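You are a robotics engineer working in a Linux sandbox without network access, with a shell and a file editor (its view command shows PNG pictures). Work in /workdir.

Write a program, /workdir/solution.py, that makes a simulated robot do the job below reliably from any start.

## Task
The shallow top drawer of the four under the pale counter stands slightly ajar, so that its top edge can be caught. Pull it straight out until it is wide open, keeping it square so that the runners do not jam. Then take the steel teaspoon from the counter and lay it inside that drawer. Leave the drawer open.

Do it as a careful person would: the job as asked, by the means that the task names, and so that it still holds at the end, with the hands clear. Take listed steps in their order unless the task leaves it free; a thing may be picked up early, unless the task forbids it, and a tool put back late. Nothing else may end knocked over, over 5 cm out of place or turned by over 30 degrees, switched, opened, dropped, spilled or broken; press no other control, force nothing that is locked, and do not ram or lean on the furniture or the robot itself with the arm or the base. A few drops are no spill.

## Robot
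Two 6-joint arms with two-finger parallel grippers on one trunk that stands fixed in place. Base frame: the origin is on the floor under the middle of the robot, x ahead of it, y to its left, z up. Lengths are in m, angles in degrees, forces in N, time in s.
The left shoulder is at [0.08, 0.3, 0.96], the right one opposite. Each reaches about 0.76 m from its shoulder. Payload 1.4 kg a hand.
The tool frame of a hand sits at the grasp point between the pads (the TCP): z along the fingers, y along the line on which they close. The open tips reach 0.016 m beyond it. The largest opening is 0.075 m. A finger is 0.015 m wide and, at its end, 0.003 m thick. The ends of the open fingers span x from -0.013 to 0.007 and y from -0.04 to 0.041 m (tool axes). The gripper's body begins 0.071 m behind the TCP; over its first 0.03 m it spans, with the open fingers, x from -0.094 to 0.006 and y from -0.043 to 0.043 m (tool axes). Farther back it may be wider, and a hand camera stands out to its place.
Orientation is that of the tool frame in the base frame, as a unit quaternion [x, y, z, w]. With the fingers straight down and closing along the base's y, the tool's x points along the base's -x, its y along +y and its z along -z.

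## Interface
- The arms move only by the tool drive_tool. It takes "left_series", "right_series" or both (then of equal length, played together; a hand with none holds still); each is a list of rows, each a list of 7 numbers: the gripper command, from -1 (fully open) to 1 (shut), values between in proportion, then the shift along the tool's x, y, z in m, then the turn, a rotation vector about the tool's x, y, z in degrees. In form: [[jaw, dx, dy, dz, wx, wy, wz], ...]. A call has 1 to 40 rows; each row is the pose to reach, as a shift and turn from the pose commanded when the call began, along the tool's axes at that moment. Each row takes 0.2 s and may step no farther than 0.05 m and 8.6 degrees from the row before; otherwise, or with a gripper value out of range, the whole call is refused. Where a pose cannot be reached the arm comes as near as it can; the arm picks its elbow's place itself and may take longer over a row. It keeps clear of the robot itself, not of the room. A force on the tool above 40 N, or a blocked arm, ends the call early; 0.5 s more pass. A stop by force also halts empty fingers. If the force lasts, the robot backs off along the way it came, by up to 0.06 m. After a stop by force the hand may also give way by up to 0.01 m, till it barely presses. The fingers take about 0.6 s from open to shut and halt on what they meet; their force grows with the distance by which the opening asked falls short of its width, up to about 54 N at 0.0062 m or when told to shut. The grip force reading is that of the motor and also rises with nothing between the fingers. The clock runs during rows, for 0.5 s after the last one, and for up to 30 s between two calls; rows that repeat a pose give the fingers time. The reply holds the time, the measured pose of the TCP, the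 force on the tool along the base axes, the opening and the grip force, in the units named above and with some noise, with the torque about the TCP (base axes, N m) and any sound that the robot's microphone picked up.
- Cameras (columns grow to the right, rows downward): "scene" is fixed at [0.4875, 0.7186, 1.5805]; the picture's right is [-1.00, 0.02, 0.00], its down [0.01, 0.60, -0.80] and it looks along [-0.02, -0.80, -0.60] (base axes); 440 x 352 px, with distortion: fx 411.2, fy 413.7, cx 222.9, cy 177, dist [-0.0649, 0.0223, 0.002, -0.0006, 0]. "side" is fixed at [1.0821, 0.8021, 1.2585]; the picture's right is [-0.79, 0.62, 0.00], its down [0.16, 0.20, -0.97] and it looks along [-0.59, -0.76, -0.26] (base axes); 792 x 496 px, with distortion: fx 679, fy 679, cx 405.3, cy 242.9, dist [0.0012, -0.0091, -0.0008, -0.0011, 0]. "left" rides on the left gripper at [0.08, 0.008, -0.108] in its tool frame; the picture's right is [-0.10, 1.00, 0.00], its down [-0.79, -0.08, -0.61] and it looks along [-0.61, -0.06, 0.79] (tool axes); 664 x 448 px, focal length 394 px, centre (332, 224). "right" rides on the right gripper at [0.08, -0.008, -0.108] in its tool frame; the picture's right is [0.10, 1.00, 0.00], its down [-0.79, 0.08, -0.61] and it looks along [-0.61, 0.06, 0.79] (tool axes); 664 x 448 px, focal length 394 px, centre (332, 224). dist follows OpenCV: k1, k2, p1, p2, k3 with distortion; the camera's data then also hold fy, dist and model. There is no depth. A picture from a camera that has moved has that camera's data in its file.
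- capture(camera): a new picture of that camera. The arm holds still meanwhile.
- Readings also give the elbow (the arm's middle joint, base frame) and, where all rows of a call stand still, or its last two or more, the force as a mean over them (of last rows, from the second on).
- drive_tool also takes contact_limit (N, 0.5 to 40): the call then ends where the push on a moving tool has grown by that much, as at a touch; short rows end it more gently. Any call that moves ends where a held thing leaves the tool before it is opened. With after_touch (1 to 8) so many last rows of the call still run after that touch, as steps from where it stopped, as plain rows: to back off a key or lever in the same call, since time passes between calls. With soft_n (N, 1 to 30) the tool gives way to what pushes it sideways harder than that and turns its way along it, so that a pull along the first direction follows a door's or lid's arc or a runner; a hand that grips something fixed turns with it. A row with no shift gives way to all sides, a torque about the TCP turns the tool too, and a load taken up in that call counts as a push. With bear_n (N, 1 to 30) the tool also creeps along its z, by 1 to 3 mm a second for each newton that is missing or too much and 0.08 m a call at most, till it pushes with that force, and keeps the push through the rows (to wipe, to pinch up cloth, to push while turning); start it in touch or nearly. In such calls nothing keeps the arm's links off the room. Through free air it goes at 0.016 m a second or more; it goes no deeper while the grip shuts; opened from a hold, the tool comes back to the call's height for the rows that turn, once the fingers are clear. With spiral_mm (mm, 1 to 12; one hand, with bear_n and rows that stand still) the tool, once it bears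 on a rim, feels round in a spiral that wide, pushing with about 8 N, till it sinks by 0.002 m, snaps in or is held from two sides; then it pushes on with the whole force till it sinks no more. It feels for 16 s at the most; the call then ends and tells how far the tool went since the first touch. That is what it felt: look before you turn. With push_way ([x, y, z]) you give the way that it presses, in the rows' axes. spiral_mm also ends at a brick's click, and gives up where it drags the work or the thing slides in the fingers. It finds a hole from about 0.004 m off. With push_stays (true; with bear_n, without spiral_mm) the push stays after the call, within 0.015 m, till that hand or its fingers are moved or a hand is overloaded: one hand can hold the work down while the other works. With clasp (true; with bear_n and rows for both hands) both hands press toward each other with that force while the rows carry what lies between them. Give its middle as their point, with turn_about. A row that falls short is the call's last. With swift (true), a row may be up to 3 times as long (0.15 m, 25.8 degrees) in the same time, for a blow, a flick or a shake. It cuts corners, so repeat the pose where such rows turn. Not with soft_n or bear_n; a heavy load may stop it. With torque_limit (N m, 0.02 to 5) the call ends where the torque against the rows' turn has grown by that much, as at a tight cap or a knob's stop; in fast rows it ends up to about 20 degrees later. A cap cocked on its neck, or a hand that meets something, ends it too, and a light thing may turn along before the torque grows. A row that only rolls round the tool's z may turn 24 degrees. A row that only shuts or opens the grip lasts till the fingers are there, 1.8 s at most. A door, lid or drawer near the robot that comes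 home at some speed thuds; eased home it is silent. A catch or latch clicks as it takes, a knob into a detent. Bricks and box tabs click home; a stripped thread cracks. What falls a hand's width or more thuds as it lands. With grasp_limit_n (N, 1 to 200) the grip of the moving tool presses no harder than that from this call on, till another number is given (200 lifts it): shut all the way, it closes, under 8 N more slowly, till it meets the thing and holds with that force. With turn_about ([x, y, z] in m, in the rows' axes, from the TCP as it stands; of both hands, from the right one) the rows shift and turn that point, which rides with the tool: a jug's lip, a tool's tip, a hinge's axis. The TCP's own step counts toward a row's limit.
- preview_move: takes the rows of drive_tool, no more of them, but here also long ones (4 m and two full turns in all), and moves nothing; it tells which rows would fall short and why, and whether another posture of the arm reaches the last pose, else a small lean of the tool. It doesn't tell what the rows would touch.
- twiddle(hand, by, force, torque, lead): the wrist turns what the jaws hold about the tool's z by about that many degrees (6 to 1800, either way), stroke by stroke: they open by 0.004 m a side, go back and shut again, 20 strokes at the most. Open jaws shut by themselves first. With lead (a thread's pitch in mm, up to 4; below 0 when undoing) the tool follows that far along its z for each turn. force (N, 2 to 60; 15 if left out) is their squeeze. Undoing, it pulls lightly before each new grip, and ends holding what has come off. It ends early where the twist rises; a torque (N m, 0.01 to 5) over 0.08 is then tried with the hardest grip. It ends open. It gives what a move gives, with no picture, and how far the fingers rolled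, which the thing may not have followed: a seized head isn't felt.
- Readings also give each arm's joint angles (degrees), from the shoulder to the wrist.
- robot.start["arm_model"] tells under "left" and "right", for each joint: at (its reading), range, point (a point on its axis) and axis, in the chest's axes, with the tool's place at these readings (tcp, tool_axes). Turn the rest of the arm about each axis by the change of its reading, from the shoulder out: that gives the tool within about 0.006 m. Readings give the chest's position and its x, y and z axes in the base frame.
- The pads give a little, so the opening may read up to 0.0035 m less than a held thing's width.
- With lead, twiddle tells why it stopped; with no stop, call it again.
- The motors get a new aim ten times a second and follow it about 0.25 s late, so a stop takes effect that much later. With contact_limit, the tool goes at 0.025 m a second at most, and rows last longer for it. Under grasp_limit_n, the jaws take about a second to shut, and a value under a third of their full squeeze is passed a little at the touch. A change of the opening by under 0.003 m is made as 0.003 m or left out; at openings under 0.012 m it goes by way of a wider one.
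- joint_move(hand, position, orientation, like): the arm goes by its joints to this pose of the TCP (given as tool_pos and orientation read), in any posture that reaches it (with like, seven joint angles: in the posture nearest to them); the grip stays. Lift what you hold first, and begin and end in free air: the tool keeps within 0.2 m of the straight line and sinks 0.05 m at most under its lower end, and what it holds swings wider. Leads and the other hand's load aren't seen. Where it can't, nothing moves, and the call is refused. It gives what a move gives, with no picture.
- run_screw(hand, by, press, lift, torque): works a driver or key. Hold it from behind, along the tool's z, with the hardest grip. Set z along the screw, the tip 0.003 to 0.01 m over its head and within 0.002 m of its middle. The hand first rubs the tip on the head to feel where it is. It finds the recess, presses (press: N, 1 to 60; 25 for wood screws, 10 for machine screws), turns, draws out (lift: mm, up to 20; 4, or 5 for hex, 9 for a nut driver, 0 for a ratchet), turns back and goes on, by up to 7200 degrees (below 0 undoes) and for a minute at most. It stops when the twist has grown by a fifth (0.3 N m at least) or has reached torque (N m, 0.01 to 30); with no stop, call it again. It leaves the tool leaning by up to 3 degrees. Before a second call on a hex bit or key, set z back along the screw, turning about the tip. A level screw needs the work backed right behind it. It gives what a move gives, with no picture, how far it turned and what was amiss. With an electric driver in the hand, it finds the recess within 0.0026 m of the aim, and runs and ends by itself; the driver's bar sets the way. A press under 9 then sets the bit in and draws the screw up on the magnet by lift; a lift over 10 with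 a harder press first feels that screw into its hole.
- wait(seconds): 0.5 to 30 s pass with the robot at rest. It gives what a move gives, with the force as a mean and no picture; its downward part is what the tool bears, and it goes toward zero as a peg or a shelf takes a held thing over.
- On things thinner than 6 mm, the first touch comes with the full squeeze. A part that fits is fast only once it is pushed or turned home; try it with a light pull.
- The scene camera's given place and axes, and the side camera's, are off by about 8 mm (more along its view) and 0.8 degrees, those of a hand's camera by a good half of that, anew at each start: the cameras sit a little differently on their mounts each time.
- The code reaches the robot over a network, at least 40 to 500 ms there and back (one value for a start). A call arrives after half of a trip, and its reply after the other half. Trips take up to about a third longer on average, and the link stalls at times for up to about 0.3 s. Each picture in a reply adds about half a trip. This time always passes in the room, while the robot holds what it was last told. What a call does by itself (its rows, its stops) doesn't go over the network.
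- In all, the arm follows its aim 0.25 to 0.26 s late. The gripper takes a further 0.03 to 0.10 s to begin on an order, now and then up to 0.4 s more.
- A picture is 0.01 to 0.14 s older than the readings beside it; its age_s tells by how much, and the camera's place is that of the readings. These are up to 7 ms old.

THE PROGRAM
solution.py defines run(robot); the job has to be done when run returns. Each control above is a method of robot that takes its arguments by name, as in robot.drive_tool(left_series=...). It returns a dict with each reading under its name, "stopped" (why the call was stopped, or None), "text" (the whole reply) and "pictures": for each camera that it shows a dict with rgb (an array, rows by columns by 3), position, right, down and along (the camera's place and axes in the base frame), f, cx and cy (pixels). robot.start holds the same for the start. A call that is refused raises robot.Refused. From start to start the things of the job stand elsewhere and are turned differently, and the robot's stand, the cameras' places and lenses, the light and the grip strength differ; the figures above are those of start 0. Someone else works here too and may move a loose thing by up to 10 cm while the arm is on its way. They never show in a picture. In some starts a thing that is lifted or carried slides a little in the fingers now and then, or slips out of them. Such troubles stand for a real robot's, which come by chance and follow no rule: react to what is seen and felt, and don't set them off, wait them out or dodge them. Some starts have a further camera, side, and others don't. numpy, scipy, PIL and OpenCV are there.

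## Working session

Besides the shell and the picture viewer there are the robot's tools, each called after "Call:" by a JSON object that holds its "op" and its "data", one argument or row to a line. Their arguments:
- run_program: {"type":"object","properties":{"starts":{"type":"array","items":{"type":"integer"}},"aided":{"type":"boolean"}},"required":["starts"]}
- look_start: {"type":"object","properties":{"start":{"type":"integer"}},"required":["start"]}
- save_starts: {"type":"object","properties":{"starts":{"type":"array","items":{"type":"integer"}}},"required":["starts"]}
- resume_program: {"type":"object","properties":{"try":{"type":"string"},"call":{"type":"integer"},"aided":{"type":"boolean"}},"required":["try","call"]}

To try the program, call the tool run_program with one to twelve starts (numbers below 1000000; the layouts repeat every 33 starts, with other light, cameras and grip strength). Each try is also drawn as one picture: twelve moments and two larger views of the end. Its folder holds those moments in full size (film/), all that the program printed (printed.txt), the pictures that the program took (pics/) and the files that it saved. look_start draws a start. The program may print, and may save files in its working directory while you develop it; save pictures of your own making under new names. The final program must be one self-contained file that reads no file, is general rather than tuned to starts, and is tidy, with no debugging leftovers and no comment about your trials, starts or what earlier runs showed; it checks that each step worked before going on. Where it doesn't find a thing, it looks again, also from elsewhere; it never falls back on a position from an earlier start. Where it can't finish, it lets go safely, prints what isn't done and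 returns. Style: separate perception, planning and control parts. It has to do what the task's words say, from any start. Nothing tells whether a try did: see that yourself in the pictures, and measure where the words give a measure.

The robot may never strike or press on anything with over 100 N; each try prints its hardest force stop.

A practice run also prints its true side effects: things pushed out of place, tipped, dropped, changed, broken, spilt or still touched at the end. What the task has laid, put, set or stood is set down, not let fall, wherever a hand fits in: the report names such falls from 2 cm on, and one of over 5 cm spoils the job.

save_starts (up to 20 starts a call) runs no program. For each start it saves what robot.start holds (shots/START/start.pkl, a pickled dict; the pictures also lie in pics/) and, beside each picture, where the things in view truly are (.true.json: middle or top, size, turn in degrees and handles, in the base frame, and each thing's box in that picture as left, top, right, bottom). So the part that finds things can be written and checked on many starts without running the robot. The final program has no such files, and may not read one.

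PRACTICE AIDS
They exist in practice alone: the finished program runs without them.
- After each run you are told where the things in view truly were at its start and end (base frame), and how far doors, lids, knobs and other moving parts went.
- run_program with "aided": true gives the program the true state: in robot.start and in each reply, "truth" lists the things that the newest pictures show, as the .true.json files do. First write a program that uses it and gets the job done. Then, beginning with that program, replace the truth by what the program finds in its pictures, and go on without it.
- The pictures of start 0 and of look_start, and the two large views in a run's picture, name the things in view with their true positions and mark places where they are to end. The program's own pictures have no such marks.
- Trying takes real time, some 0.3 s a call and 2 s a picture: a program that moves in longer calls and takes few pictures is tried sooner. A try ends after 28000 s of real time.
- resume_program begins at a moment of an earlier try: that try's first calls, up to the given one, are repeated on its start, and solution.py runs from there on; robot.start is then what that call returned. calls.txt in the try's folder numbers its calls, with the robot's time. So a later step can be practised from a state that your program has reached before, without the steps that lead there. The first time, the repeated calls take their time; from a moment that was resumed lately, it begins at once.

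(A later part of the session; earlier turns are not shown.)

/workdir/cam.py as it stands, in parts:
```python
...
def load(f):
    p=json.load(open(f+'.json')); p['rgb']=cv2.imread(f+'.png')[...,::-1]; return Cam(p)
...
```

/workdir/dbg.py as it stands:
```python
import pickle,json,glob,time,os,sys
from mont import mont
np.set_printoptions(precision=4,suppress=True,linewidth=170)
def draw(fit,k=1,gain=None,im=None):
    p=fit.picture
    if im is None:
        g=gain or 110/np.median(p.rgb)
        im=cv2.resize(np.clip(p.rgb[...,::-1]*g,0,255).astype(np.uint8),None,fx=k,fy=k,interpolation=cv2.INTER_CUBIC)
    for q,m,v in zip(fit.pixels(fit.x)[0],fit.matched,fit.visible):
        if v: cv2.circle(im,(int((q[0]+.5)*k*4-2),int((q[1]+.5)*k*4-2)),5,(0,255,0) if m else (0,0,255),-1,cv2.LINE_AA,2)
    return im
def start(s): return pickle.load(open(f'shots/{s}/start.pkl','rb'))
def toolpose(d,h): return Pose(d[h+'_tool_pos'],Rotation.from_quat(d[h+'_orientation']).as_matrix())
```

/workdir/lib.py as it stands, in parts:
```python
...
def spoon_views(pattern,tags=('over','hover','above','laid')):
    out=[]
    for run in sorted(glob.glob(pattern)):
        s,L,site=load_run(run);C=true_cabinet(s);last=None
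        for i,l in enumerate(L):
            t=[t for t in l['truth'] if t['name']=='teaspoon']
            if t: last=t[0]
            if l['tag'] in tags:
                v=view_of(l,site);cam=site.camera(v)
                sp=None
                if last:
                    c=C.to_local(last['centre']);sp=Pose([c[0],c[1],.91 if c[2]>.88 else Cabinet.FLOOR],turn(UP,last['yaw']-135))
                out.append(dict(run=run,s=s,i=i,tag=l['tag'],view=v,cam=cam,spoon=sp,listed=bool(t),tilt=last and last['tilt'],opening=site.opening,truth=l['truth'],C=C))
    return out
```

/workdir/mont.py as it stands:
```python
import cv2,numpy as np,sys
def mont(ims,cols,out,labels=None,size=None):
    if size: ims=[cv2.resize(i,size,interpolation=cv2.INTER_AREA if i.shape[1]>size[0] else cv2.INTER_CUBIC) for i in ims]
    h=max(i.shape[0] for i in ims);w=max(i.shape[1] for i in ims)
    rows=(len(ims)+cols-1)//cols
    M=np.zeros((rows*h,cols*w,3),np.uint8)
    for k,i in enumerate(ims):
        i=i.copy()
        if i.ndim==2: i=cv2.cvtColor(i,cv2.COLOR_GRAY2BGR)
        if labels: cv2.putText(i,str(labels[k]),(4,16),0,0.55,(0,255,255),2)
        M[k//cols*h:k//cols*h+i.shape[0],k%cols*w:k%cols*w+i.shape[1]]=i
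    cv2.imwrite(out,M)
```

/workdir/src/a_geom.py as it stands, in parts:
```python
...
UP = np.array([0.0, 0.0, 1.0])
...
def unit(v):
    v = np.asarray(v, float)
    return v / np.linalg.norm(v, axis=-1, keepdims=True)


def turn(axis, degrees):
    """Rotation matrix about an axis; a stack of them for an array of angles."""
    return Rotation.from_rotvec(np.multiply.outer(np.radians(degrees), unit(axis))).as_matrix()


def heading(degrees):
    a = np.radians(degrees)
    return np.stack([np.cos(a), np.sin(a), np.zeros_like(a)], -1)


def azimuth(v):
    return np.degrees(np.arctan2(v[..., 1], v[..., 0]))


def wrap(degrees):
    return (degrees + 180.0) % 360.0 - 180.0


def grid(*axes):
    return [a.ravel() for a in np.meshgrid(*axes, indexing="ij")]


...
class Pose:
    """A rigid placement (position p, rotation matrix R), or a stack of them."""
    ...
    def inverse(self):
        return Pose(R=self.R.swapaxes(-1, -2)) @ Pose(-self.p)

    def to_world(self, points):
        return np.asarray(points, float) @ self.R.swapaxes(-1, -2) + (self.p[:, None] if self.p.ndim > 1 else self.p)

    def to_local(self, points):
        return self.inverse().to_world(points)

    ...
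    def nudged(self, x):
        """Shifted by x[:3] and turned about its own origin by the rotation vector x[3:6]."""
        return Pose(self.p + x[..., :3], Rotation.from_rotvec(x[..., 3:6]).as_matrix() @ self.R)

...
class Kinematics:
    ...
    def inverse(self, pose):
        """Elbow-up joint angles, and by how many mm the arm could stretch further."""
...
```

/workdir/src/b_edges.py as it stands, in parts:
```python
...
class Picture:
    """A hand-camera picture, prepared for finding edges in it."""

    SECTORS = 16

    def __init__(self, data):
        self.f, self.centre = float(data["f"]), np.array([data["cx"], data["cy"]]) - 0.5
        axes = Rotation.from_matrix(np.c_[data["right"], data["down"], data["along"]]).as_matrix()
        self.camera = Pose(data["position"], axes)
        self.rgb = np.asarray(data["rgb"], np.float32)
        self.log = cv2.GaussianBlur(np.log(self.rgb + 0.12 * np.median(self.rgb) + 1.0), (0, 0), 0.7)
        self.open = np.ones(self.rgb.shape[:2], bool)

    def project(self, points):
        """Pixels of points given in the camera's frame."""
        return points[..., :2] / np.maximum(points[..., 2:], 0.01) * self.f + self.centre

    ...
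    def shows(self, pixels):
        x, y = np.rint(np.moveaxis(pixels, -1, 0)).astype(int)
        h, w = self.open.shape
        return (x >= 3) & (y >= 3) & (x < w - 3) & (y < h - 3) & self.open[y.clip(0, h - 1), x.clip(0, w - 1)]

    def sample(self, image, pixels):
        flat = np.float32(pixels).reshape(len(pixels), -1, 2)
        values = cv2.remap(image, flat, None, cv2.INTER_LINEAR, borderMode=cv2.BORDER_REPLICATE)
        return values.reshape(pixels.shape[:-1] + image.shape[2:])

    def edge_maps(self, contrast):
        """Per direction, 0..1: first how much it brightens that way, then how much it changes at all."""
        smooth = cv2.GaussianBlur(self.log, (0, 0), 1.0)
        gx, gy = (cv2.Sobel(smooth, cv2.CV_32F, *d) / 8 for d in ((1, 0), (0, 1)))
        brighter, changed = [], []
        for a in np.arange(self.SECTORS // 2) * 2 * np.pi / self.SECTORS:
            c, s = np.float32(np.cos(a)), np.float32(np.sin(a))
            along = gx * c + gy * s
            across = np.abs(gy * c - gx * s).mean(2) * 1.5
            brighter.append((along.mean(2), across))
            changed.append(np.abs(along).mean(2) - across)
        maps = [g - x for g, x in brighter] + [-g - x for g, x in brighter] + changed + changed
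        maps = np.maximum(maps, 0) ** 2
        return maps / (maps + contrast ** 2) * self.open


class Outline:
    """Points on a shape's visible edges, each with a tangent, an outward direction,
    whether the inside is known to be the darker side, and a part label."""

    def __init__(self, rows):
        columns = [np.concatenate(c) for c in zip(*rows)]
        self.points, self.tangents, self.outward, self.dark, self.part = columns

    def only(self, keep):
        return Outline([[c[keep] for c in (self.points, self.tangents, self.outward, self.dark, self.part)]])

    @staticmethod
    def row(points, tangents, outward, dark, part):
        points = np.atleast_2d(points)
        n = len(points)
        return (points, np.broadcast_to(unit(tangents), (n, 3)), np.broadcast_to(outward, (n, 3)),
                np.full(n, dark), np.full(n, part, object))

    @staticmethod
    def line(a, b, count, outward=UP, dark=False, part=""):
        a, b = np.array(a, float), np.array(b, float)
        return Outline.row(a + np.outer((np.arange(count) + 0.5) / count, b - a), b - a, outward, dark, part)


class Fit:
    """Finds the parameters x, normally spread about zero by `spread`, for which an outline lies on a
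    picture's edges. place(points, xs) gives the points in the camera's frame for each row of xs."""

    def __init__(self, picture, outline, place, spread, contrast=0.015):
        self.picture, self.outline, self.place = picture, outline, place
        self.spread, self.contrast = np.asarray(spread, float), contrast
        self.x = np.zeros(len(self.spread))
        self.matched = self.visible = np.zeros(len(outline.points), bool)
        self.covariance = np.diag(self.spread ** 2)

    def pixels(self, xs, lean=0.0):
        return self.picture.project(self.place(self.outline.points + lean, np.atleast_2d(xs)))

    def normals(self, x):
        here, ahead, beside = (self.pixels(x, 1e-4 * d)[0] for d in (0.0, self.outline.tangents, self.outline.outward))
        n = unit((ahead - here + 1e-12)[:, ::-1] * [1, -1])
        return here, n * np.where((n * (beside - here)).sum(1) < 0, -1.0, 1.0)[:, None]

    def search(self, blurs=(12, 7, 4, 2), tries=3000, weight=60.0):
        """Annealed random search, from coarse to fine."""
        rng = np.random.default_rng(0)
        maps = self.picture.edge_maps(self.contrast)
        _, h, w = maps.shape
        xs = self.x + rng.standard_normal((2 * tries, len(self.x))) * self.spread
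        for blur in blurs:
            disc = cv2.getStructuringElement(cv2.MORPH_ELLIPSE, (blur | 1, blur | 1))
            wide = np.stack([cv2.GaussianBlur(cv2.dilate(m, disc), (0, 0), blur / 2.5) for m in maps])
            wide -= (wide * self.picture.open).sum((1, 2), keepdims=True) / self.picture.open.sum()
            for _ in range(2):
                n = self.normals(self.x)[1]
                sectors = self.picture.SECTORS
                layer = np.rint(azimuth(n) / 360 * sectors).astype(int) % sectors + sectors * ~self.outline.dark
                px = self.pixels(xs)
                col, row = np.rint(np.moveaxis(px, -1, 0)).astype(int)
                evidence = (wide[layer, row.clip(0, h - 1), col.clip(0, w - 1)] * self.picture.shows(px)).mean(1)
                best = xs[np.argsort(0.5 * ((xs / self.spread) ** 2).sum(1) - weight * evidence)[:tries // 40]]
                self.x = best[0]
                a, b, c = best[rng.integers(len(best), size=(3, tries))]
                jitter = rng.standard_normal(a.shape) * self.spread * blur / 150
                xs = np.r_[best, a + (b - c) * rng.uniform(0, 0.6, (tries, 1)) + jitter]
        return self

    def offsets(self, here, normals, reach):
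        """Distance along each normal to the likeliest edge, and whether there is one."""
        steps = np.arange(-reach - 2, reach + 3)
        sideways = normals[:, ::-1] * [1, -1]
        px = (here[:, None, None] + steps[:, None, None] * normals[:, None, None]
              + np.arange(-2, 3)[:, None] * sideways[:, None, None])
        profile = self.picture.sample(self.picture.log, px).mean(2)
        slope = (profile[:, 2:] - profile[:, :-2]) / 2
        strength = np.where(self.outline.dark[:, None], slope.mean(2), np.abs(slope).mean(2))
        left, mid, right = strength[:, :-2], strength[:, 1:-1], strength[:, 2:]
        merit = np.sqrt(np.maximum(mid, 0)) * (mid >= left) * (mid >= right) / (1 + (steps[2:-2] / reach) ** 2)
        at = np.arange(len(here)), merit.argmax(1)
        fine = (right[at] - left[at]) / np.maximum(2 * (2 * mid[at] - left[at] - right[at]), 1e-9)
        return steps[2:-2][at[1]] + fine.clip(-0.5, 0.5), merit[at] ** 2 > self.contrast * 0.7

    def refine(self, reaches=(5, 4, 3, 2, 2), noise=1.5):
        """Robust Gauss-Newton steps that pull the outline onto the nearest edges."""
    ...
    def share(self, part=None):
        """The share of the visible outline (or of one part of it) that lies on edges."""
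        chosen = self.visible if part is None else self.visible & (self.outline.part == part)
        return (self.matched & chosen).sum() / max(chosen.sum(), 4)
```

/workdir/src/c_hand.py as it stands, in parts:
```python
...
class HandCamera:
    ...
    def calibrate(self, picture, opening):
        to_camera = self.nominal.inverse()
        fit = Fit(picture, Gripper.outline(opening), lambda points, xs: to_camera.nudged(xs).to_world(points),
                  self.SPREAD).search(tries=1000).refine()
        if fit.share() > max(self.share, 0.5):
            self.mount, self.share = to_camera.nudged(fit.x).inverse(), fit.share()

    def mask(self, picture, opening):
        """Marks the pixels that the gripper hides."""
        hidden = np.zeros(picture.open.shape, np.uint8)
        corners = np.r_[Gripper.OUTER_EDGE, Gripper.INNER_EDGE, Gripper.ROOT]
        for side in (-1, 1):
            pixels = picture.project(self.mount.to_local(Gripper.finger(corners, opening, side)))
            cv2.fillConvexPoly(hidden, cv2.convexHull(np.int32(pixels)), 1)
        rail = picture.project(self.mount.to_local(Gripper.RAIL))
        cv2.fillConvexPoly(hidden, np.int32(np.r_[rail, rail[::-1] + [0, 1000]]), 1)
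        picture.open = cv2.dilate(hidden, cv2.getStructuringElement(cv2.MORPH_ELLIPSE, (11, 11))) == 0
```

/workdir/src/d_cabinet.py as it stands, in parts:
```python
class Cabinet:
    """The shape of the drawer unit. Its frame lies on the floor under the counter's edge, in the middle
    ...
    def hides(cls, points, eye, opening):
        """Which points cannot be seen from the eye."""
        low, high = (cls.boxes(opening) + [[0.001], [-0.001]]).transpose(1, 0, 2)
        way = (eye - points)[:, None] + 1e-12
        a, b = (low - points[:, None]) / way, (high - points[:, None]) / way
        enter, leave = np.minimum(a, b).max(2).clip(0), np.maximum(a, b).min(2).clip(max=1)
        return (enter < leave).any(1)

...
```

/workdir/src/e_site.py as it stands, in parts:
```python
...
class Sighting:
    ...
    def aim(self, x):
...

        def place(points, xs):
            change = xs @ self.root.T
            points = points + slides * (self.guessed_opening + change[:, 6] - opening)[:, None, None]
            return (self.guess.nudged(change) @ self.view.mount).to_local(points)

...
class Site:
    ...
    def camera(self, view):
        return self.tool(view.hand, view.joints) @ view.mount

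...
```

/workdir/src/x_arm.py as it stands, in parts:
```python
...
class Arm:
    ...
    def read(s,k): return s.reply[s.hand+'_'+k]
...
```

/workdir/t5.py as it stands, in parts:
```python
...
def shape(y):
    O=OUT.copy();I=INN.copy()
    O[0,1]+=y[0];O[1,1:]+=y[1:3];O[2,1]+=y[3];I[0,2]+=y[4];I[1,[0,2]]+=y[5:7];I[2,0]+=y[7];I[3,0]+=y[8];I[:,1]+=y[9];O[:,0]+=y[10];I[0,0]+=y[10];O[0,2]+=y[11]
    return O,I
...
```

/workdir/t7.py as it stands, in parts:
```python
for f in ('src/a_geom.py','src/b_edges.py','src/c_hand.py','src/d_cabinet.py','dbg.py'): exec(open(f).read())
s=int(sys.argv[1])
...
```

View /workdir/v/a.png

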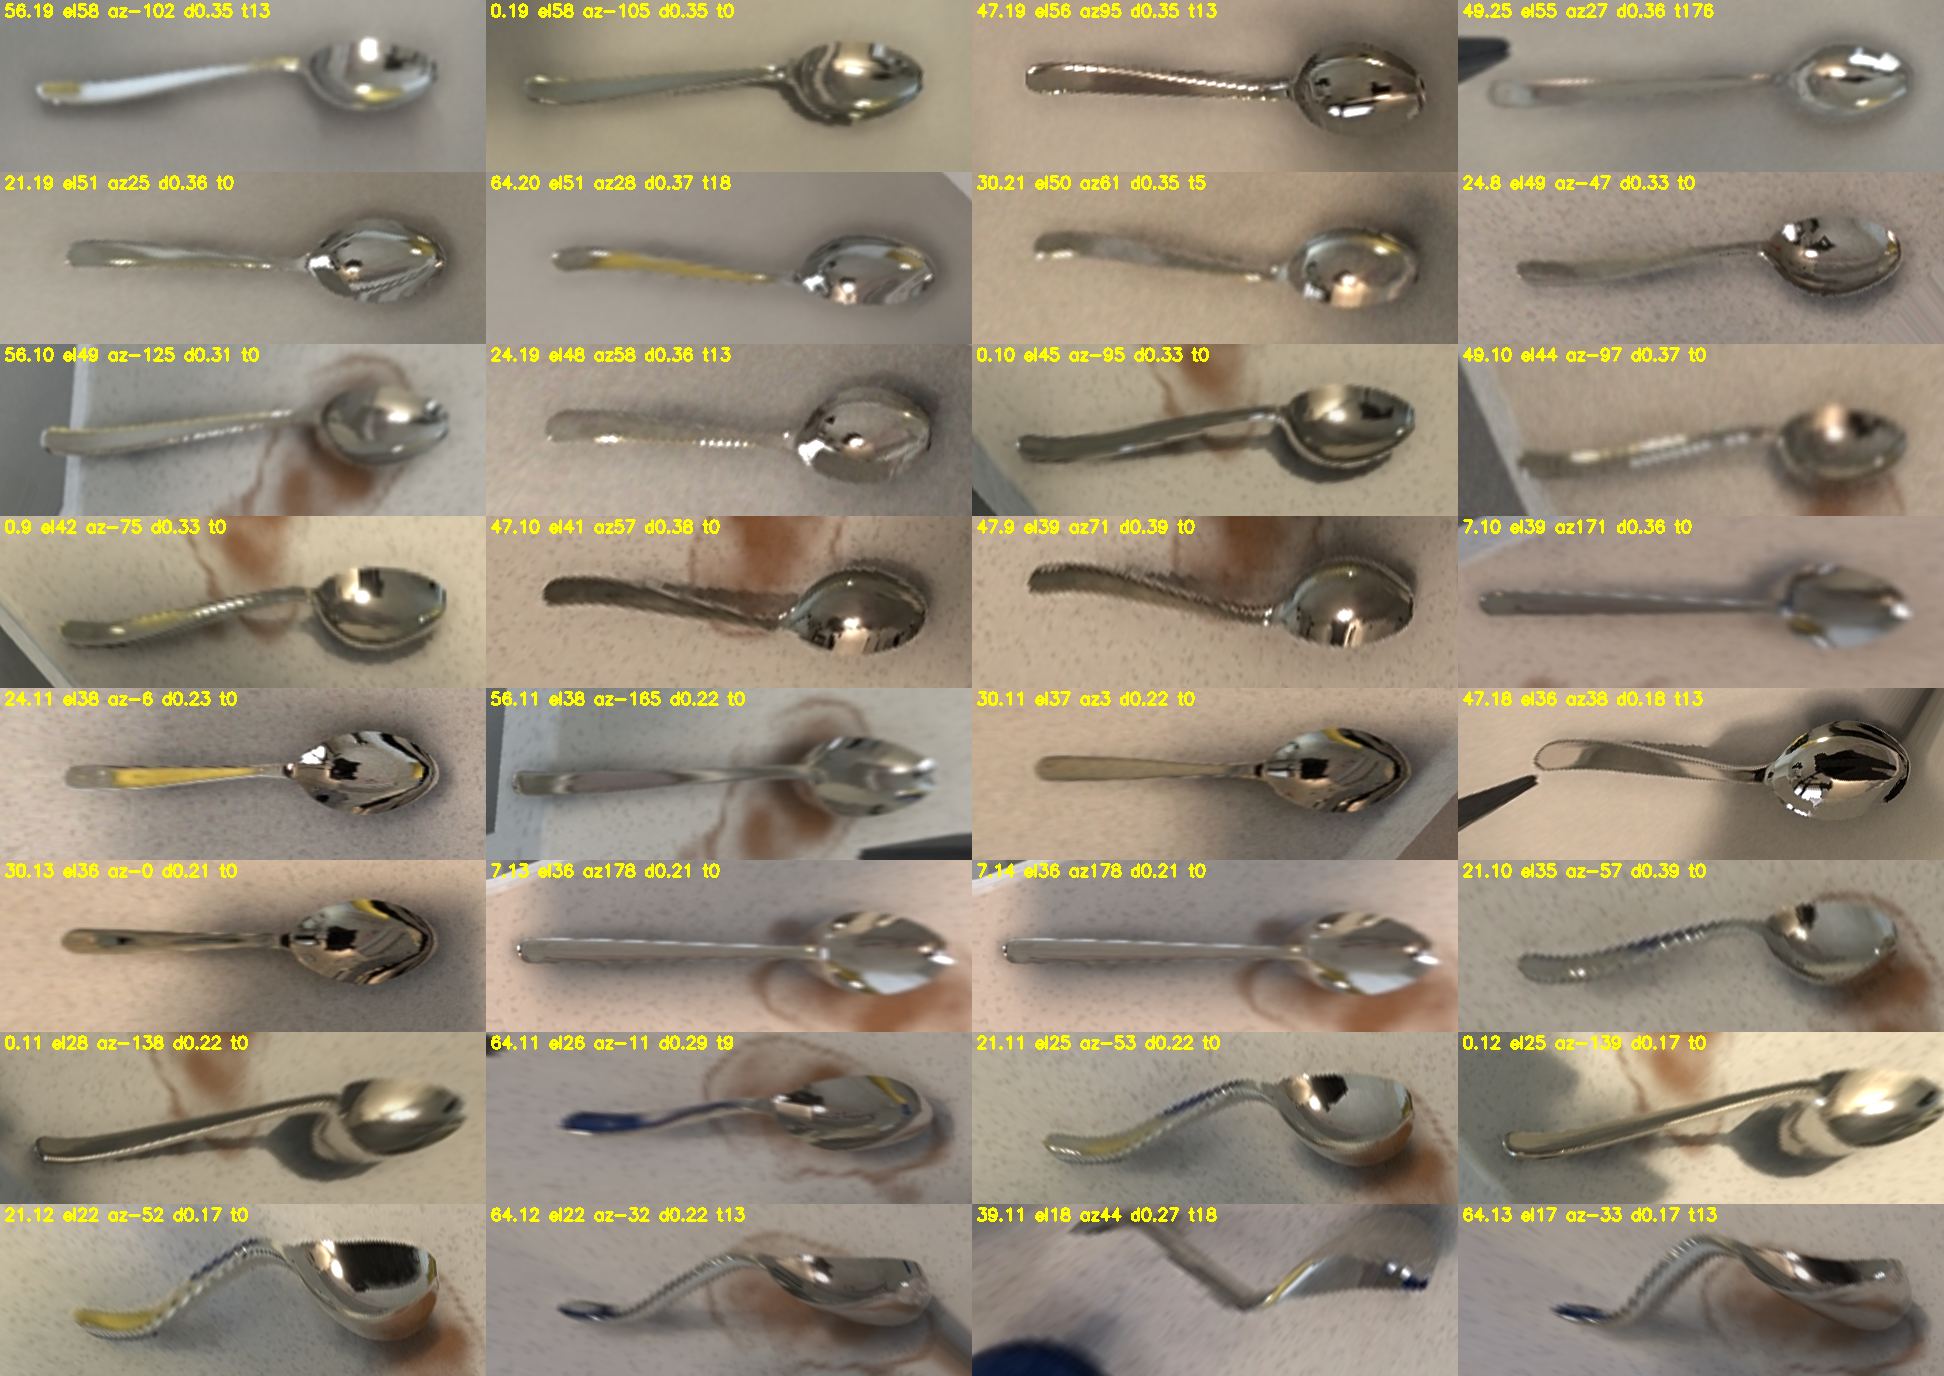

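```bash
cd /workdir; cat > src/f_things.py <<'E'


class Spoon:
    """The shape of the teaspoon. Its frame lies on the surface under its middle, with x toward the bowl."""

    LENGTH = 0.14
    HANDLE = np.array([[-0.068, 0.0035, 0.0035], [-0.058, 0.0046, 0.002], [-0.04, 0.0045, 0.004],
                       [-0.02, 0.0036, 0.008], [0.0, 0.0027, 0.012], [0.02, 0.0025, 0.0135]])
    BOWL, BOWL_RADII = np.array([0.047, 0.0, 0.012]), np.array([0.0235, 0.0145, 0.0])

    @classmethod
    def outline(cls):
        rim = heading(np.linspace(-160.0, 160.0, 24))
        rows = [Outline.row(cls.BOWL + rim * cls.BOWL_RADII, np.cross(UP, rim) * cls.BOWL_RADII, rim, False, "bowl")]
        for side in (-1, 1):
            edge = cls.HANDLE * [1, side, 1]
            rows += [Outline.line(a, b, 3, [0, side, 0], part="handle") for a, b in zip(edge, edge[1:])]
        rows.append(Outline.line([-0.07, -0.002, 0.004], [-0.07, 0.002, 0.004], 2, [-1, 0, 0], part="handle"))
        return Outline(rows)


class Mug:
    RADIUS, HEIGHT, HANDLE = 0.04, 0.095, 0.037
E
cat > t19.py <<'E'
exec(open('lib.py').read())
V=pickle.load(open('sv.pkl','rb')) if 0 else spoon_views('runs/00[678]*')
def mk(d,sp,contrast=.015):
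    p,cam=d['view'].picture,d['cam']
    return Fit(p,Spoon.outline(),lambda P,xs:(cam.inverse()@sp@Pose().nudged(xs)).to_world(P),[.004,.004,.002,.05,.02,.03],contrast)
F=[]
for d in V:
    if not d['listed']: continue
    sp,cam,p=d['spoon'],d['cam'],d['view'].picture
    e=sp.to_local(cam.p);el=np.degrees(np.arcsin(e[2]/np.linalg.norm(e)))
    f=mk(d,sp).search((5,3,2),400).refine((3,2,2))
    if f.visible.mean()<.6: continue
    print(d['s'],d['i'],d['tag'],'el',el.round(),'d',np.linalg.norm(e).round(2),'t',d['tilt'],(f.x[:3]*1e3).round(1),np.degrees(f.x[3:]).round(),'bowl',round(f.share('bowl'),2),'handle',round(f.share('handle'),2),f.visible.mean().round(2))
    if d['tilt']<20 and f.share()>.5: F.append((d,f))
# mean residual per outline point: normal offsets split into outward and vertical parts
O=Spoon.outline();A=[[] for _ in O.points]
for d,f in F:
    here,n=f.normals(f.x);off,found=f.offsets(here,n,4)
    a=((f.pixels(f.x,1e-4*unit(O.outward))[0]-here)*n).sum(1)*10;b=((f.pixels(f.x,1e-4*UP)[0]-here)*n).sum(1)*10
    for i in np.flatnonzero(found&f.visible): A[i].append((a[i],b[i],off[i]))
for i,a in enumerate(A):
    a=np.array(a);w=np.ones(len(a))
    for _ in range(5):
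        x=np.linalg.solve((a[:,:2].T*w)@a[:,:2]+np.eye(2)*.3,a[:,:2].T@(w*a[:,2]));w=1/(1+(a[:,2]-a[:,:2]@x)**2)
    if i%2==0: print(O.points[i],x.round(1),len(a))
E
time python t19.py
```

```text
7 9 over el 29.0 d 0.48 t 0 [-1.6 -1.7 -0.7] [-0. -0.  0.] bowl 0.38 handle 0.66 0.8
7 10 over el 39.0 d 0.36 t 0 [-3.2 -0.9 -1.2] [-0.  0.  1.] bowl 0.46 handle 0.69 1.0
7 13 hover el 36.0 d 0.21 t 0 [-0.3 -1.8 -0.5] [-0.  1.  0.] bowl 0.58 handle 0.88 1.0
7 14 hover el 36.0 d 0.21 t 0 [ 0.3 -3.5 -0.7] [-1.  1. -0.] bowl 0.67 handle 0.59 1.0
0 8 over el 34.0 d 0.45 t 0 [-0.5 -4.3 -1.6] [ 0. -0.  0.] bowl 0.77 handle 0.88 0.8
0 9 over el 42.0 d 0.33 t 0 [ 0.5 -3.9 -1.1] [-2.  0. -0.] bowl 0.83 handle 0.78 1.0
0 10 over el 45.0 d 0.33 t 0 [-1.2 -1.2 -0.7] [-0.  0. -0.] bowl 0.71 handle 0.75 1.0
0 11 hover el 28.0 d 0.22 t 0 [ 1.1 -3.1 -1.1] [-2.  0. -0.] bowl 0.58 handle 0.91 1.0
0 12 above el 25.0 d 0.17 t 0 [ 5.5 -1.3 -0.4] [-1.  1.  0.] bowl 0.62 handle 0.81 1.0
0 18 laid el 31.0 d 0.18 t 0 [-4.6 -3.3 -3.2] [ 0.  1. -1.] bowl 0.54 handle 0.67 0.8
0 19 laid el 58.0 d 0.35 t 0 [-3.7  0.1 -0.5] [-1.  0. -1.] bowl 0.75 handle 0.75 1.0
21 8 over el 28.0 d 0.54 t 0 [ 3.6 -3.1 -2.3] [ 1. -1.  1.] bowl 0.8 handle 1.0 0.66
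21 9 over el 33.0 d 0.41 t 0 [ 2.3 -1.1 -1. ] [ 0. -0.  0.] bowl 0.79 handle 0.88 1.0
21 10 over el 35.0 d 0.39 t 0 [ 0.8 -0.  -0.2] [-0. -0.  0.] bowl 0.75 handle 0.75 1.0
21 11 hover el 25.0 d 0.22 t 0 [ 0.2 -0.2 -0.9] [ 0.  0. -1.] bowl 0.46 handle 0.91 1.0
21 12 above el 22.0 d 0.17 t 0 [-1.3  0.8 -1. ] [-1.  0. -1.] bowl 0.29 handle 1.0 1.0
21 18 laid el 30.0 d 0.17 t 0 [ 2.3 -1.9 -2.1] [-1. -0. -0.] bowl 0.48 handle 0.83 0.91
21 19 laid el 51.0 d 0.36 t 0 [ 1.8  0.2 -0.4] [1. 0. 0.] bowl 0.67 handle 0.75 1.0
24 8 over el 49.0 d 0.33 t 0 [ 0.8 -0.8 -0.9] [-1. -1.  1.] bowl 0.62 handle 0.88 1.0
24 11 hover el 38.0 d 0.23 t 0 [-0.8 -0.  -1. ] [-0.  0. -0.] bowl 0.79 handle 0.72 1.0
24 12 above el 38.0 d 0.18 t 0 [-1.5 -0.6 -0.3] [-0. -0.  1.] bowl 0.62 handle 0.62 1.0
24 18 laid el 26.0 d 0.18 t 13 [ 0.7 -1.9 -0.3] [-1. -0.  1.] bowl 0.62 handle 0.78 1.0
24 19 laid el 48.0 d 0.36 t 13 [ 1.4 -1.2 -0.4] [ 1. -0.  0.] bowl 0.88 handle 0.69 1.0
30 8 over el 52.0 d 0.31 t 0 [ 0.9  0.2 -0.1] [-0.  0.  0.] bowl 0.7 handle 0.94 0.75
30 11 hover el 37.0 d 0.22 t 0 [-0.5  1.5 -0.2] [ 0.  0. -0.] bowl 0.75 handle 0.97 1.0
30 12 above el 34.0 d 0.19 t 0 [ 0.2 -0.1 -0.4] [-0. -0.  0.] bowl 0.54 handle 0.81 0.71
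30 13 above el 36.0 d 0.21 t 0 [-1.2  1.5 -0.1] [-1.  0. -0.] bowl 0.88 handle 0.81 1.0
30 14 above el 38.0 d 0.17 t 0 [-1.1 -0.5 -0.4] [ 0. -0.  0.] bowl 0.5 handle 0.78 0.93
30 20 laid el 42.0 d 0.18 t 5 [ 2.   2.5 -0.9] [ 0. -0. -1.] bowl 0.71 handle 0.84 0.82
30 21 laid el 50.0 d 0.35 t 5 [ 2.1  0.3 -0.3] [ 1. -0. -0.] bowl 0.62 handle 0.66 1.0
39 8 over el 27.0 d 0.55 t 0 [ 2.9 -0.3 -0.4] [-0. -0. -0.] bowl 1.0 handle 1.0 0.75
39 9 over el 31.0 d 0.44 t 0 [ 1.2  0.  -0.1] [ 1.  0. -0.] bowl 0.93 handle 0.94 0.84
39 10 over el 34.0 d 0.41 t 0 [ 0.4  0.6 -0.2] [ 1. -0. -0.] bowl 0.79 handle 0.94 1.0
39 11 hover el 18.0 d 0.27 t 18 [ 2.6  3.4 -2.9] [-1. -0. -1.] bowl 0.46 handle 0.78 1.0
47 9 over el 39.0 d 0.39 t 0 [-0.7  2.  -0.8] [0. 0. 1.] bowl 0.88 handle 0.91 1.0
47 10 over el 41.0 d 0.38 t 0 [-0.5 -0.3  0.1] [0. 0. 1.] bowl 0.92 handle 0.91 1.0
47 11 hover el 30.0 d 0.23 t 0 [ 2.   2.  -0.9] [2. 0. 0.] bowl 0.75 handle 0.94 1.0
47 12 above el 28.0 d 0.18 t 0 [ 1.8  3.4 -1.8] [1. 0. 1.] bowl 0.58 handle 0.94 1.0
47 18 laid el 36.0 d 0.18 t 13 [ 2.8  2.3 -1.2] [-1.  0.  0.] bowl 0.67 handle 0.84 0.98
47 19 laid el 56.0 d 0.35 t 13 [ 2.7 -0.8 -0.1] [1. 0. 0.] bowl 0.58 handle 0.72 1.0
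49 8 over el 31.0 d 0.49 t 0 [ 0.1 -8.7 -3.7] [ 1. -0.  0.] bowl 0.55 handle 0.56 0.77
49 9 over el 42.0 d 0.35 t 0 [ 0.6 -1.7 -0.8] [-1.  0. -1.] bowl 0.54 handle 0.86 0.95
49 10 over el 44.0 d 0.37 t 0 [ 1.1 -5.4 -1.3] [ 0. -0.  0.] bowl 0.5 handle 0.84 1.0
49 11 hover el 34.0 d 0.22 t 0 [-3.6  5.3 -0.2] [-2.  1. -0.] bowl 0.67 handle 0.69 1.0
49 12 above el 31.0 d 0.17 t 0 [-3.4  7.8  0.3] [-2.  0. -0.] bowl 0.54 handle 0.66 1.0
49 17 hover el 33.0 d 0.23 t 176 [ 3.1  1.7 -1.4] [-0.  0.  1.] bowl 0.62 handle 0.5 1.0
49 18 above el 32.0 d 0.17 t 176 [ 4.3  1.6 -1.8] [-0.  0.  0.] bowl 0.73 handle 0.5 0.84
49 24 laid el 34.0 d 0.18 t 176 [ 2.  -1.  -0.6] [ 1. -0. -1.] bowl 0.33 handle 0.41 0.95
49 25 laid el 55.0 d 0.36 t 176 [ 5.2 -2.2 -0.7] [0. 0. 1.] bowl 0.67 handle 0.62 1.0
56 8 over el 33.0 d 0.43 t 0 [-0.3 -4.1 -1.3] [-0. -0. -0.] bowl 0.7 handle 0.94 0.75
56 9 over el 45.0 d 0.33 t 0 [-1.  -2.3 -0.9] [-1. -0.  1.] bowl 0.58 handle 0.83 0.86
56 10 over el 49.0 d 0.31 t 0 [-0.4  0.3 -0.7] [-0.  0.  0.] bowl 0.5 handle 0.91 1.0
56 11 hover el 38.0 d 0.22 t 0 [-2.9 -0.5 -1.2] [1. 0. 0.] bowl 0.46 handle 0.81 1.0
56 12 above el 38.0 d 0.18 t 0 [-2.2 -3.2 -2.1] [ 0.  1. -1.] bowl 0.7 handle 0.44 0.86
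56 18 laid el 43.0 d 0.18 t 13 [-3.2 -3.2 -1.4] [ 0.  0. -0.] bowl 0.29 handle 0.46 0.68
56 19 laid el 58.0 d 0.35 t 13 [-3.   0.7 -0.6] [-0.  0. -0.] bowl 0.67 handle 0.56 1.0
64 8 over el 34.0 d 0.46 t 0 [ 1.  -1.7 -1.1] [-1. -1.  0.] bowl 0.92 handle 0.66 1.0
64 9 over el 39.0 d 0.33 t 0 [ 1.8 -0.2 -0.9] [-0.  0.  0.] bowl 0.87 handle 1.0 0.84
64 10 over el 40.0 d 0.31 t 0 [-0.9 -1.3 -0.3] [-1.  0. -0.] bowl 0.74 handle 0.84 0.91
64 11 hover el 26.0 d 0.29 t 9 [ 0.5  1.7 -0.2] [-1. -0.  0.] bowl 0.67 handle 0.59 1.0
64 12 hover el 22.0 d 0.22 t 13 [0.9 1.3 0.2] [-1. -1.  1.] bowl 0.46 handle 0.75 1.0
64 13 above el 17.0 d 0.17 t 13 [ 2.5  3.8 -0. ] [-1. -0.  0.] bowl 0.42 handle 0.66 1.0
64 19 laid el 23.0 d 0.18 t 18 [ 2.9  1.6 -0.8] [ 1.  0. -1.] bowl 0.46 handle 0.41 0.95
64 20 laid el 51.0 d 0.37 t 18 [ 2.4 -1.1 -0.3] [-0.  0.  1.] bowl 0.79 handle 0.62 1.0
[ 0.0249 -0.005   0.012 ] [-0.4  0.4] 55
[ 0.0312 -0.0107  0.012 ] [-0.5  0.1] 56
[ 0.0412 -0.014   0.012 ] [-0.1  0. ] 55
[ 0.0525 -0.0141  0.012 ] [-0.3  0.2] 48
[ 0.0625 -0.0109  0.012 ] [-0.4 -0.2] 46
[ 0.069  -0.0052  0.012 ] [-0.4 -0.2] 45
[0.0703 0.0018 0.012 ] [-0.2 -0.4] 44
[0.0663 0.0083 0.012 ] [-0.4 -0.2] 45
[0.0578 0.0129 0.012 ] [-0.8 -0.3] 46
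[0.0468 0.0145 0.012 ] [-0.4 -0.4] 50
[0.0359 0.0128 0.012 ] [-0.6 -0.3] 51
[0.0275 0.0081 0.012 ] [-0.4  0. ] 56
[-0.0663 -0.0037  0.0033] [0.2 0.2] 50
[-0.0597 -0.0044  0.0023] [0.  0.3] 54
[-0.049  -0.0046  0.003 ] [-0.3 -0.1] 56
[-0.0367 -0.0043  0.0047] [-0.2 -0. ] 57
[-0.0233 -0.0037  0.0073] [-0.1  0.1] 58
[-0.01   -0.0032  0.01  ] [-0.1  0.1] 58
[ 0.0033 -0.0027  0.0123] [-0.3  0.3] 56
[ 0.0167 -0.0025  0.0132] [-0.2  0.6] 56
[-0.063   0.004   0.0027] [ 0.3 -0.2] 54
[-0.055   0.0046  0.0023] [-0.  -0.1] 56
[-0.043   0.0045  0.0037] [-0.2 -0.2] 56
[-0.03   0.004  0.006] [-0.3  0.1] 58
[-0.0167  0.0034  0.0087] [-0.3  0. ] 58
[-0.0033  0.0029  0.0113] [-0.2  0.1] 58
[0.01   0.0026 0.0128] [-0.   0.4] 58
[-0.07  -0.001  0.004] [-0.1 -0.1] 52
real	0m26.576s
user	0m20.308s
sys	0m3.672s
```

```bash
cd /workdir; cp -r src src_bak1; python - <<'E'
p='src/b_edges.py';s=open(p).read()
s=s.replace("    SECTORS = 16\n","    SECTORS, CONTRAST = 16, 0.015\n")
s=s.replace("        self.open = np.ones(self.rgb.shape[:2], bool)\n","        self.open = np.ones(self.rgb.shape[:2], bool)\n        self.edges, self.widened = self.find_edges(), {}\n")
a=s.index("    def edge_maps(");b=s.index("class Outline")
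s=s[:a]+'''    def find_edges(self):
        """Per direction, 0..1: first how much it brightens that way, then how much it changes at all."""
        smooth = cv2.GaussianBlur(self.log, (0, 0), 1.0)
        gx, gy = (cv2.Sobel(smooth, cv2.CV_32F, *d) / 8 for d in ((1, 0), (0, 1)))
        mean = np.full((1, 3), 1 / 3)
        brighter, darker, changed = [], [], []
        for c, s, _ in np.float32(heading(np.arange(self.SECTORS // 2) * 360 / self.SECTORS)):
            along = gx * c + gy * s
            rise, across = cv2.transform(along, mean), 1.5 * cv2.transform(np.abs(gy * c - gx * s), mean)
            brighter.append(rise - across)
            darker.append(-rise - across)
            changed.append(cv2.transform(np.abs(along), mean) - across)
        maps = np.maximum(brighter + darker + changed, 0) ** 2
        return maps / (maps + self.CONTRAST ** 2)

    def edges_within(self, blur):
        """The edge maps, widened by so many pixels and less their mean."""
        if blur not in self.widened:
            disc = cv2.getStructuringElement(cv2.MORPH_ELLIPSE, (blur | 1, blur | 1))
            wide = np.stack([cv2.GaussianBlur(cv2.dilate(m * self.open, disc), (0, 0), blur / 2.5) for m in self.edges])
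            self.widened[blur] = (wide - wide[:, self.open].mean(1)[:, None, None]) * self.open
        return self.widened[blur]

    def hide(self, hidden):
        self.open, self.widened = ~hidden, {}


'''+s[b:]
a=s.index("class Fit:");b=s.index("    def offsets(")
s=s[:a]+'''class Fit:
    """Finds the parameters x, normally spread about zero by `spread`, for which an outline lies on a
    picture's edges. place(points, x) gives the points in the camera's frame, also for a stack of x."""

    def __init__(self, picture, outline, place, spread):
        self.picture, self.outline, self.place, self.spread = picture, outline, place, np.asarray(spread, float)
        self.x = np.zeros(len(self.spread))
        self.matched = self.visible = np.zeros(len(outline.points), bool)
        self.covariance = np.diag(self.spread ** 2)

    def pixels(self, x, lean=0.0):
        return self.picture.project(self.place(self.outline.points + lean, x))

    def normals(self, x):
        here, ahead, beside = (self.pixels(x, 1e-4 * d) for d in (0.0, self.outline.tangents, self.outline.outward))
        n = unit((ahead - here + 1e-12)[..., ::-1] * [1, -1])
        return here, n * np.where((n * (beside - here)).sum(-1, keepdims=True) < 0, -1.0, 1.0)

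    def evidence(self, pixels, normals, blur):
        """For each point, how much of an edge with that normal there is near that pixel."""
        maps, sectors = self.picture.edges_within(blur), self.picture.SECTORS
        sector = np.rint(azimuth(normals) / 360 * sectors).astype(int) % sectors
        layer = np.where(self.outline.dark, sector, sectors + sector % (sectors // 2))
        col, row = np.rint(np.moveaxis(pixels, -1, 0)).astype(int)
        return maps[layer, row.clip(0, maps.shape[1] - 1), col.clip(0, maps.shape[2] - 1)] * self.picture.shows(pixels)

    def search(self, blurs=(12, 7, 4, 2), tries=3000, weight=60.0):
        """Annealed random search, from coarse to fine."""
        rng = np.random.default_rng(0)
        xs = self.x + rng.standard_normal((2 * tries, len(self.x))) * self.spread
        for blur in np.repeat(blurs, 2).tolist():
            evidence = self.evidence(self.pixels(xs), self.normals(self.x)[1], blur).mean(1)
            best = xs[np.argsort(0.5 * ((xs / self.spread) ** 2).sum(1) - weight * evidence)[:tries // 40]]
            self.x = best[0]
            a, b, c = best[rng.integers(len(best), size=(3, tries))]
            jitter = rng.standard_normal(a.shape) * self.spread * blur / 150
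            xs = np.r_[best, a + (b - c) * rng.uniform(0, 0.6, (tries, 1)) + jitter]
        return self

'''+s[b:]
s=s.replace("self.contrast * 0.7","self.picture.CONTRAST * 0.7")
open(p,'w').write(s)
p='src/c_hand.py';s=open(p).read()
s=s.replace("picture.open = cv2.dilate(hidden, cv2.getStructuringElement(cv2.MORPH_ELLIPSE, (11, 11))) == 0","picture.hide(cv2.dilate(hidden, cv2.getStructuringElement(cv2.MORPH_ELLIPSE, (11, 11))) > 0)")
s=s.replace("lambda points, xs: to_camera.nudged(xs)","lambda points, x: to_camera.nudged(x)")
open(p,'w').write(s)
p='src/e_site.py';s=open(p).read()
s=s.replace('''        def place(points, xs):
            change = xs @ self.root.T
            points = points + slides * (self.guessed_opening + change[:, 6] - opening)[:, None, None]
''','''        def place(points, x):
            change = x @ self.root.T
            points = points + slides * (self.guessed_opening + change[..., 6, None, None] - opening)
''')
open(p,'w').write(s)
p='dbg.py';s=open(p).read()
s=s.replace("fit.pixels(fit.x)[0]","fit.pixels(fit.x)")
open(p,'w').write(s)
E
cat >> src/f_things.py <<'E'


def resting_places(camera, picture, opening, step):
    """A grid of the points on the counter and on the drawer's floor that a picture shows from near."""
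    counter = grid(np.arange(-0.4, 0.01, step), np.arange(Cabinet.FREE_END, 0.8, step), [Cabinet.TOP])
    drawer = grid(np.arange(-0.1, opening + Cabinet.INNER_FRONT, step),
                  np.arange(-Cabinet.INNER_HALF, Cabinet.INNER_HALF, step), [Cabinet.FLOOR])
    points = np.r_[np.stack(counter, 1), np.stack(drawer, 1)]
    local = camera.to_local(points)
    points = points[picture.shows(picture.project(local)) & (np.linalg.norm(local, axis=1) < 0.55)]
    return points[~Cabinet.hides(points, camera.p, opening)]


def spoon_candidates(picture, camera, opening):
    """Poses of the spoon that put its bowl on a glinting spot and its outline on edges, best first."""
    spots = resting_places(camera, picture, opening, 0.004)
    if len(spots) == 0:
        return []
    grey = picture.log.mean(2)
    glint = cv2.GaussianBlur(np.minimum(cv2.morphologyEx(grey, cv2.MORPH_GRADIENT, np.ones((3, 3))), 0.25), (0, 0), 1.5)

    def mean_glint(radius):
        ring = spots[:, None] + Spoon.BOWL[2] * UP + radius * heading(np.arange(0.0, 360.0, 45.0))
        return picture.sample(glint, picture.project(camera.to_local(ring))).mean(1)

    spots = spots[np.argsort(mean_glint(0.032) - (mean_glint(0.006) + mean_glint(0.013)) / 2)[:300]]
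    which, yaw = grid(np.arange(len(spots)), np.arange(0.0, 360.0, 5.0))
    poses = Pose(spots[which] - Spoon.BOWL[0] * heading(yaw), turn(UP, yaw))
    fit = Fit(picture, Spoon.outline(), lambda points, index: (camera.inverse() @ poses[index]).to_world(points), [1.0])
    score = fit.evidence(*fit.normals(slice(None)), 5).mean(1)
    found = []
    for _ in range(6):
        found.append(poses[score.argmax()])
        score[np.linalg.norm(poses.p - found[-1].p, axis=1) < 0.012] = -np.inf
    return found
E
cat > t20.py <<'E'
exec(open('lib.py').read())
V=spoon_views(sys.argv[1],('over','hover','above','laid','cal'));R=[]
def feats(p,cam,sp):
    f=Fit(p,Spoon.outline(),lambda P,xs:(cam.inverse()@sp@Pose().nudged(xs)).to_world(P),[.004,.004,.002,.05,.02,.04]).search((5,3,2),400).refine((3,2,2))
    here,n=f.normals(f.x);e=f.evidence(here,n,3);bowl=f.outline.part=='bowl';vis=f.visible
    po=f.pixels(f.x,.008*unit(f.outline.outward));eo=f.evidence(po,n,3)
    m=lambda a,k:a[k].sum()/max(k.sum(),4)
    grey=p.log.mean(2);gl=np.minimum(cv2.morphologyEx(grey,cv2.MORPH_GRADIENT,np.ones((3,3))),.25)
    pin=f.pixels(f.x,-.006*unit(f.outline.outward));gi=p.sample(gl,pin[None])[0];go=p.sample(gl,po[None])[0]
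    return sp@Pose().nudged(f.x),[vis.mean(),f.share('bowl'),f.share('handle'),m(e,bowl&vis),m(e,~bowl&vis),m(eo,p.shows(po)),m(gi,bowl&p.shows(pin)),m(go,p.shows(po)),vis[bowl].mean()],f
for k,d in enumerate(V):
    p,cam,sp=d['view'].picture,d['cam'],d['spoon'];t0=time.time()
    cs=spoon_candidates(p,cam,d['opening']);t1=time.time();rank=None
    for j,c in enumerate(cs):
        q,F,f=feats(p,cam,c);err=np.linalg.norm(q.p-sp.p);dy=abs(wrap(azimuth(q.R[:,0])-azimuth(sp.R[:,0])))
        lab=1 if err<.012 and dy<8 else 0 if err>.04 or dy>30 else -1
        if lab==1 and rank is None: rank=j
        R.append([k,d['s'],d['i'],lab,err,dy,*F,*q.p,azimuth(q.R[:,0])])
    vis=p.shows(p.project(cam.to_local(sp.to_world(Spoon.outline().points)))).mean()
    if (vis>.5 and rank!=0 and d['tag']!='cal'): print(d['s'],d['i'],d['tag'],'vis',vis.round(2),'rank',rank,round(t1-t0,1),round(time.time()-t1,1))
    p.widened={};p.edges=None
pickle.dump(np.array(R),open('R.pkl','wb'))
E
time python t20.py 'runs/00[678]*'
```

```text
bash:  3044 Killed                     python t20.py 'runs/00[678]*'

real	0m12.350s
user	0m4.134s
sys	0m3.447s
```

```bash
cd /workdir; free -m | head -2; python - <<'E'
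p='src/b_edges.py';s=open(p).read()
a=s.index("        mean = np.full((1, 3)");b=s.index("    def hide(")
s=s[:a]+'''        mean, maps = np.full((1, 3), 1 / 3), []
        for c, s, _ in np.float32(heading(np.arange(self.SECTORS // 2) * 360 / self.SECTORS)):
            along = gx * c + gy * s
            rise, change = cv2.transform(along, mean), cv2.transform(np.abs(along), mean)
            strength = np.maximum([rise, -rise, change] - 1.5 * cv2.transform(np.abs(gy * c - gx * s), mean), 0) ** 2
            maps.append(np.uint8(255 * strength / (strength + self.CONTRAST ** 2)))
        return np.concatenate(np.stack(maps, 1))

    def edges_within(self, blur):
        """The edge maps, widened by so many pixels, and the mean of each."""
        if blur not in self.widened:
            disc = cv2.getStructuringElement(cv2.MORPH_ELLIPSE, (blur | 1, blur | 1))
            wide = np.stack([cv2.GaussianBlur(cv2.dilate(m * self.open, disc), (0, 0), blur / 2.5) for m in self.edges])
            self.widened[blur] = wide, wide.mean((1, 2), where=self.open)
        return self.widened[blur]

'''+s[b:]
s=s.replace("Per direction, 0..1:","Per direction, 0..255:")
s=s.replace("maps, sectors = self.picture.edges_within(blur), self.picture.SECTORS","(maps, means), sectors = self.picture.edges_within(blur), self.picture.SECTORS")
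s=s.replace("        return maps[layer, row.clip(0, maps.shape[1] - 1), col.clip(0, maps.shape[2] - 1)] * self.picture.shows(pixels)",
"        found = maps[layer, row.clip(0, maps.shape[1] - 1), col.clip(0, maps.shape[2] - 1)]\n        return (found - means[layer]) / 255 * self.picture.shows(pixels)")
open(p,'w').write(s)
p='lib.py';s=open(p).read()
s=s.replace("    out=[]\n    for run in sorted","    for run in sorted").replace("out.append(dict(","yield (dict(").replace("    return out\n","")
open(p,'w').write(s)
E
time python t20.py 'runs/00[678]*'
```

```text
               total        used        free      shared  buff/cache   available
Mem:            3984         243        3843          13          42        3740
7 9 over vis 0.8 rank None 0.4 0.2
7 11 hover vis 0.57 rank None 0.3 0.2
0 8 over vis 0.77 rank None 0.3 0.2
0 11 hover vis 1.0 rank None 0.3 0.2
0 12 above vis 0.98 rank None 0.4 0.2
0 18 laid vis 0.88 rank None 0.3 0.3
21 8 over vis 0.64 rank None 0.3 0.2
21 12 above vis 1.0 rank 1 0.3 0.2
21 18 laid vis 0.93 rank None 0.3 0.2
24 8 over vis 1.0 rank 1 0.3 0.2
24 18 laid vis 1.0 rank None 0.3 0.2
30 8 over vis 0.75 rank None 0.3 0.2
30 11 hover vis 1.0 rank 1 0.3 0.2
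30 12 above vis 0.71 rank None 0.4 0.1
30 14 above vis 0.93 rank 1 0.3 0.2
30 20 laid vis 0.82 rank None 0.3 0.2
39 11 hover vis 1.0 rank None 0.3 0.2
47 8 over vis 0.55 rank None 0.3 0.2
47 18 laid vis 0.95 rank None 0.3 0.2
49 8 over vis 0.77 rank None 0.3 0.2
49 11 hover vis 1.0 rank 2 0.5 0.2
49 12 above vis 0.88 rank 3 0.4 0.3
49 17 hover vis 1.0 rank 3 0.3 0.2
49 18 above vis 0.91 rank None 0.3 0.2
49 24 laid vis 1.0 rank None 0.3 0.2
56 8 over vis 0.75 rank 1 0.3 0.2
56 18 laid vis 0.73 rank None 0.3 0.2
64 12 hover vis 1.0 rank None 0.3 0.2
64 13 above vis 1.0 rank None 0.3 0.1
64 19 laid vis 0.86 rank None 0.3 0.2
real	1m0.027s
user	0m50.852s
sys	0m5.044s
```

```bash
cd /workdir; cat > t21.py <<'E'
exec(open('lib.py').read())
want=eval(sys.argv[2]);ims=[]
for d in spoon_views(sys.argv[1]):
    if (d['s'],d['i']) not in want: continue
    p,cam,sp=d['view'].picture,d['cam'],d['spoon']
    im=np.clip(p.rgb[...,::-1]*120/np.median(p.rgb),0,255).astype(np.uint8).copy()
    for j,c in enumerate(spoon_candidates(p,cam,d['opening'])):
        for q in p.project(cam.to_local(c.to_world(Spoon.outline().points))): cv2.circle(im,tuple(int(a) for a in q),1,(0,255,0) if j==0 else (0,0,255),-1)
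    ims.append(im)
mont(ims,3,'v/a.png')
E
python t21.py 'runs/00[678]*' "[(7,9),(0,11),(0,12),(24,18),(49,11),(64,12),(39,11),(21,8),(47,18)]"
```

```text
(no output)
```

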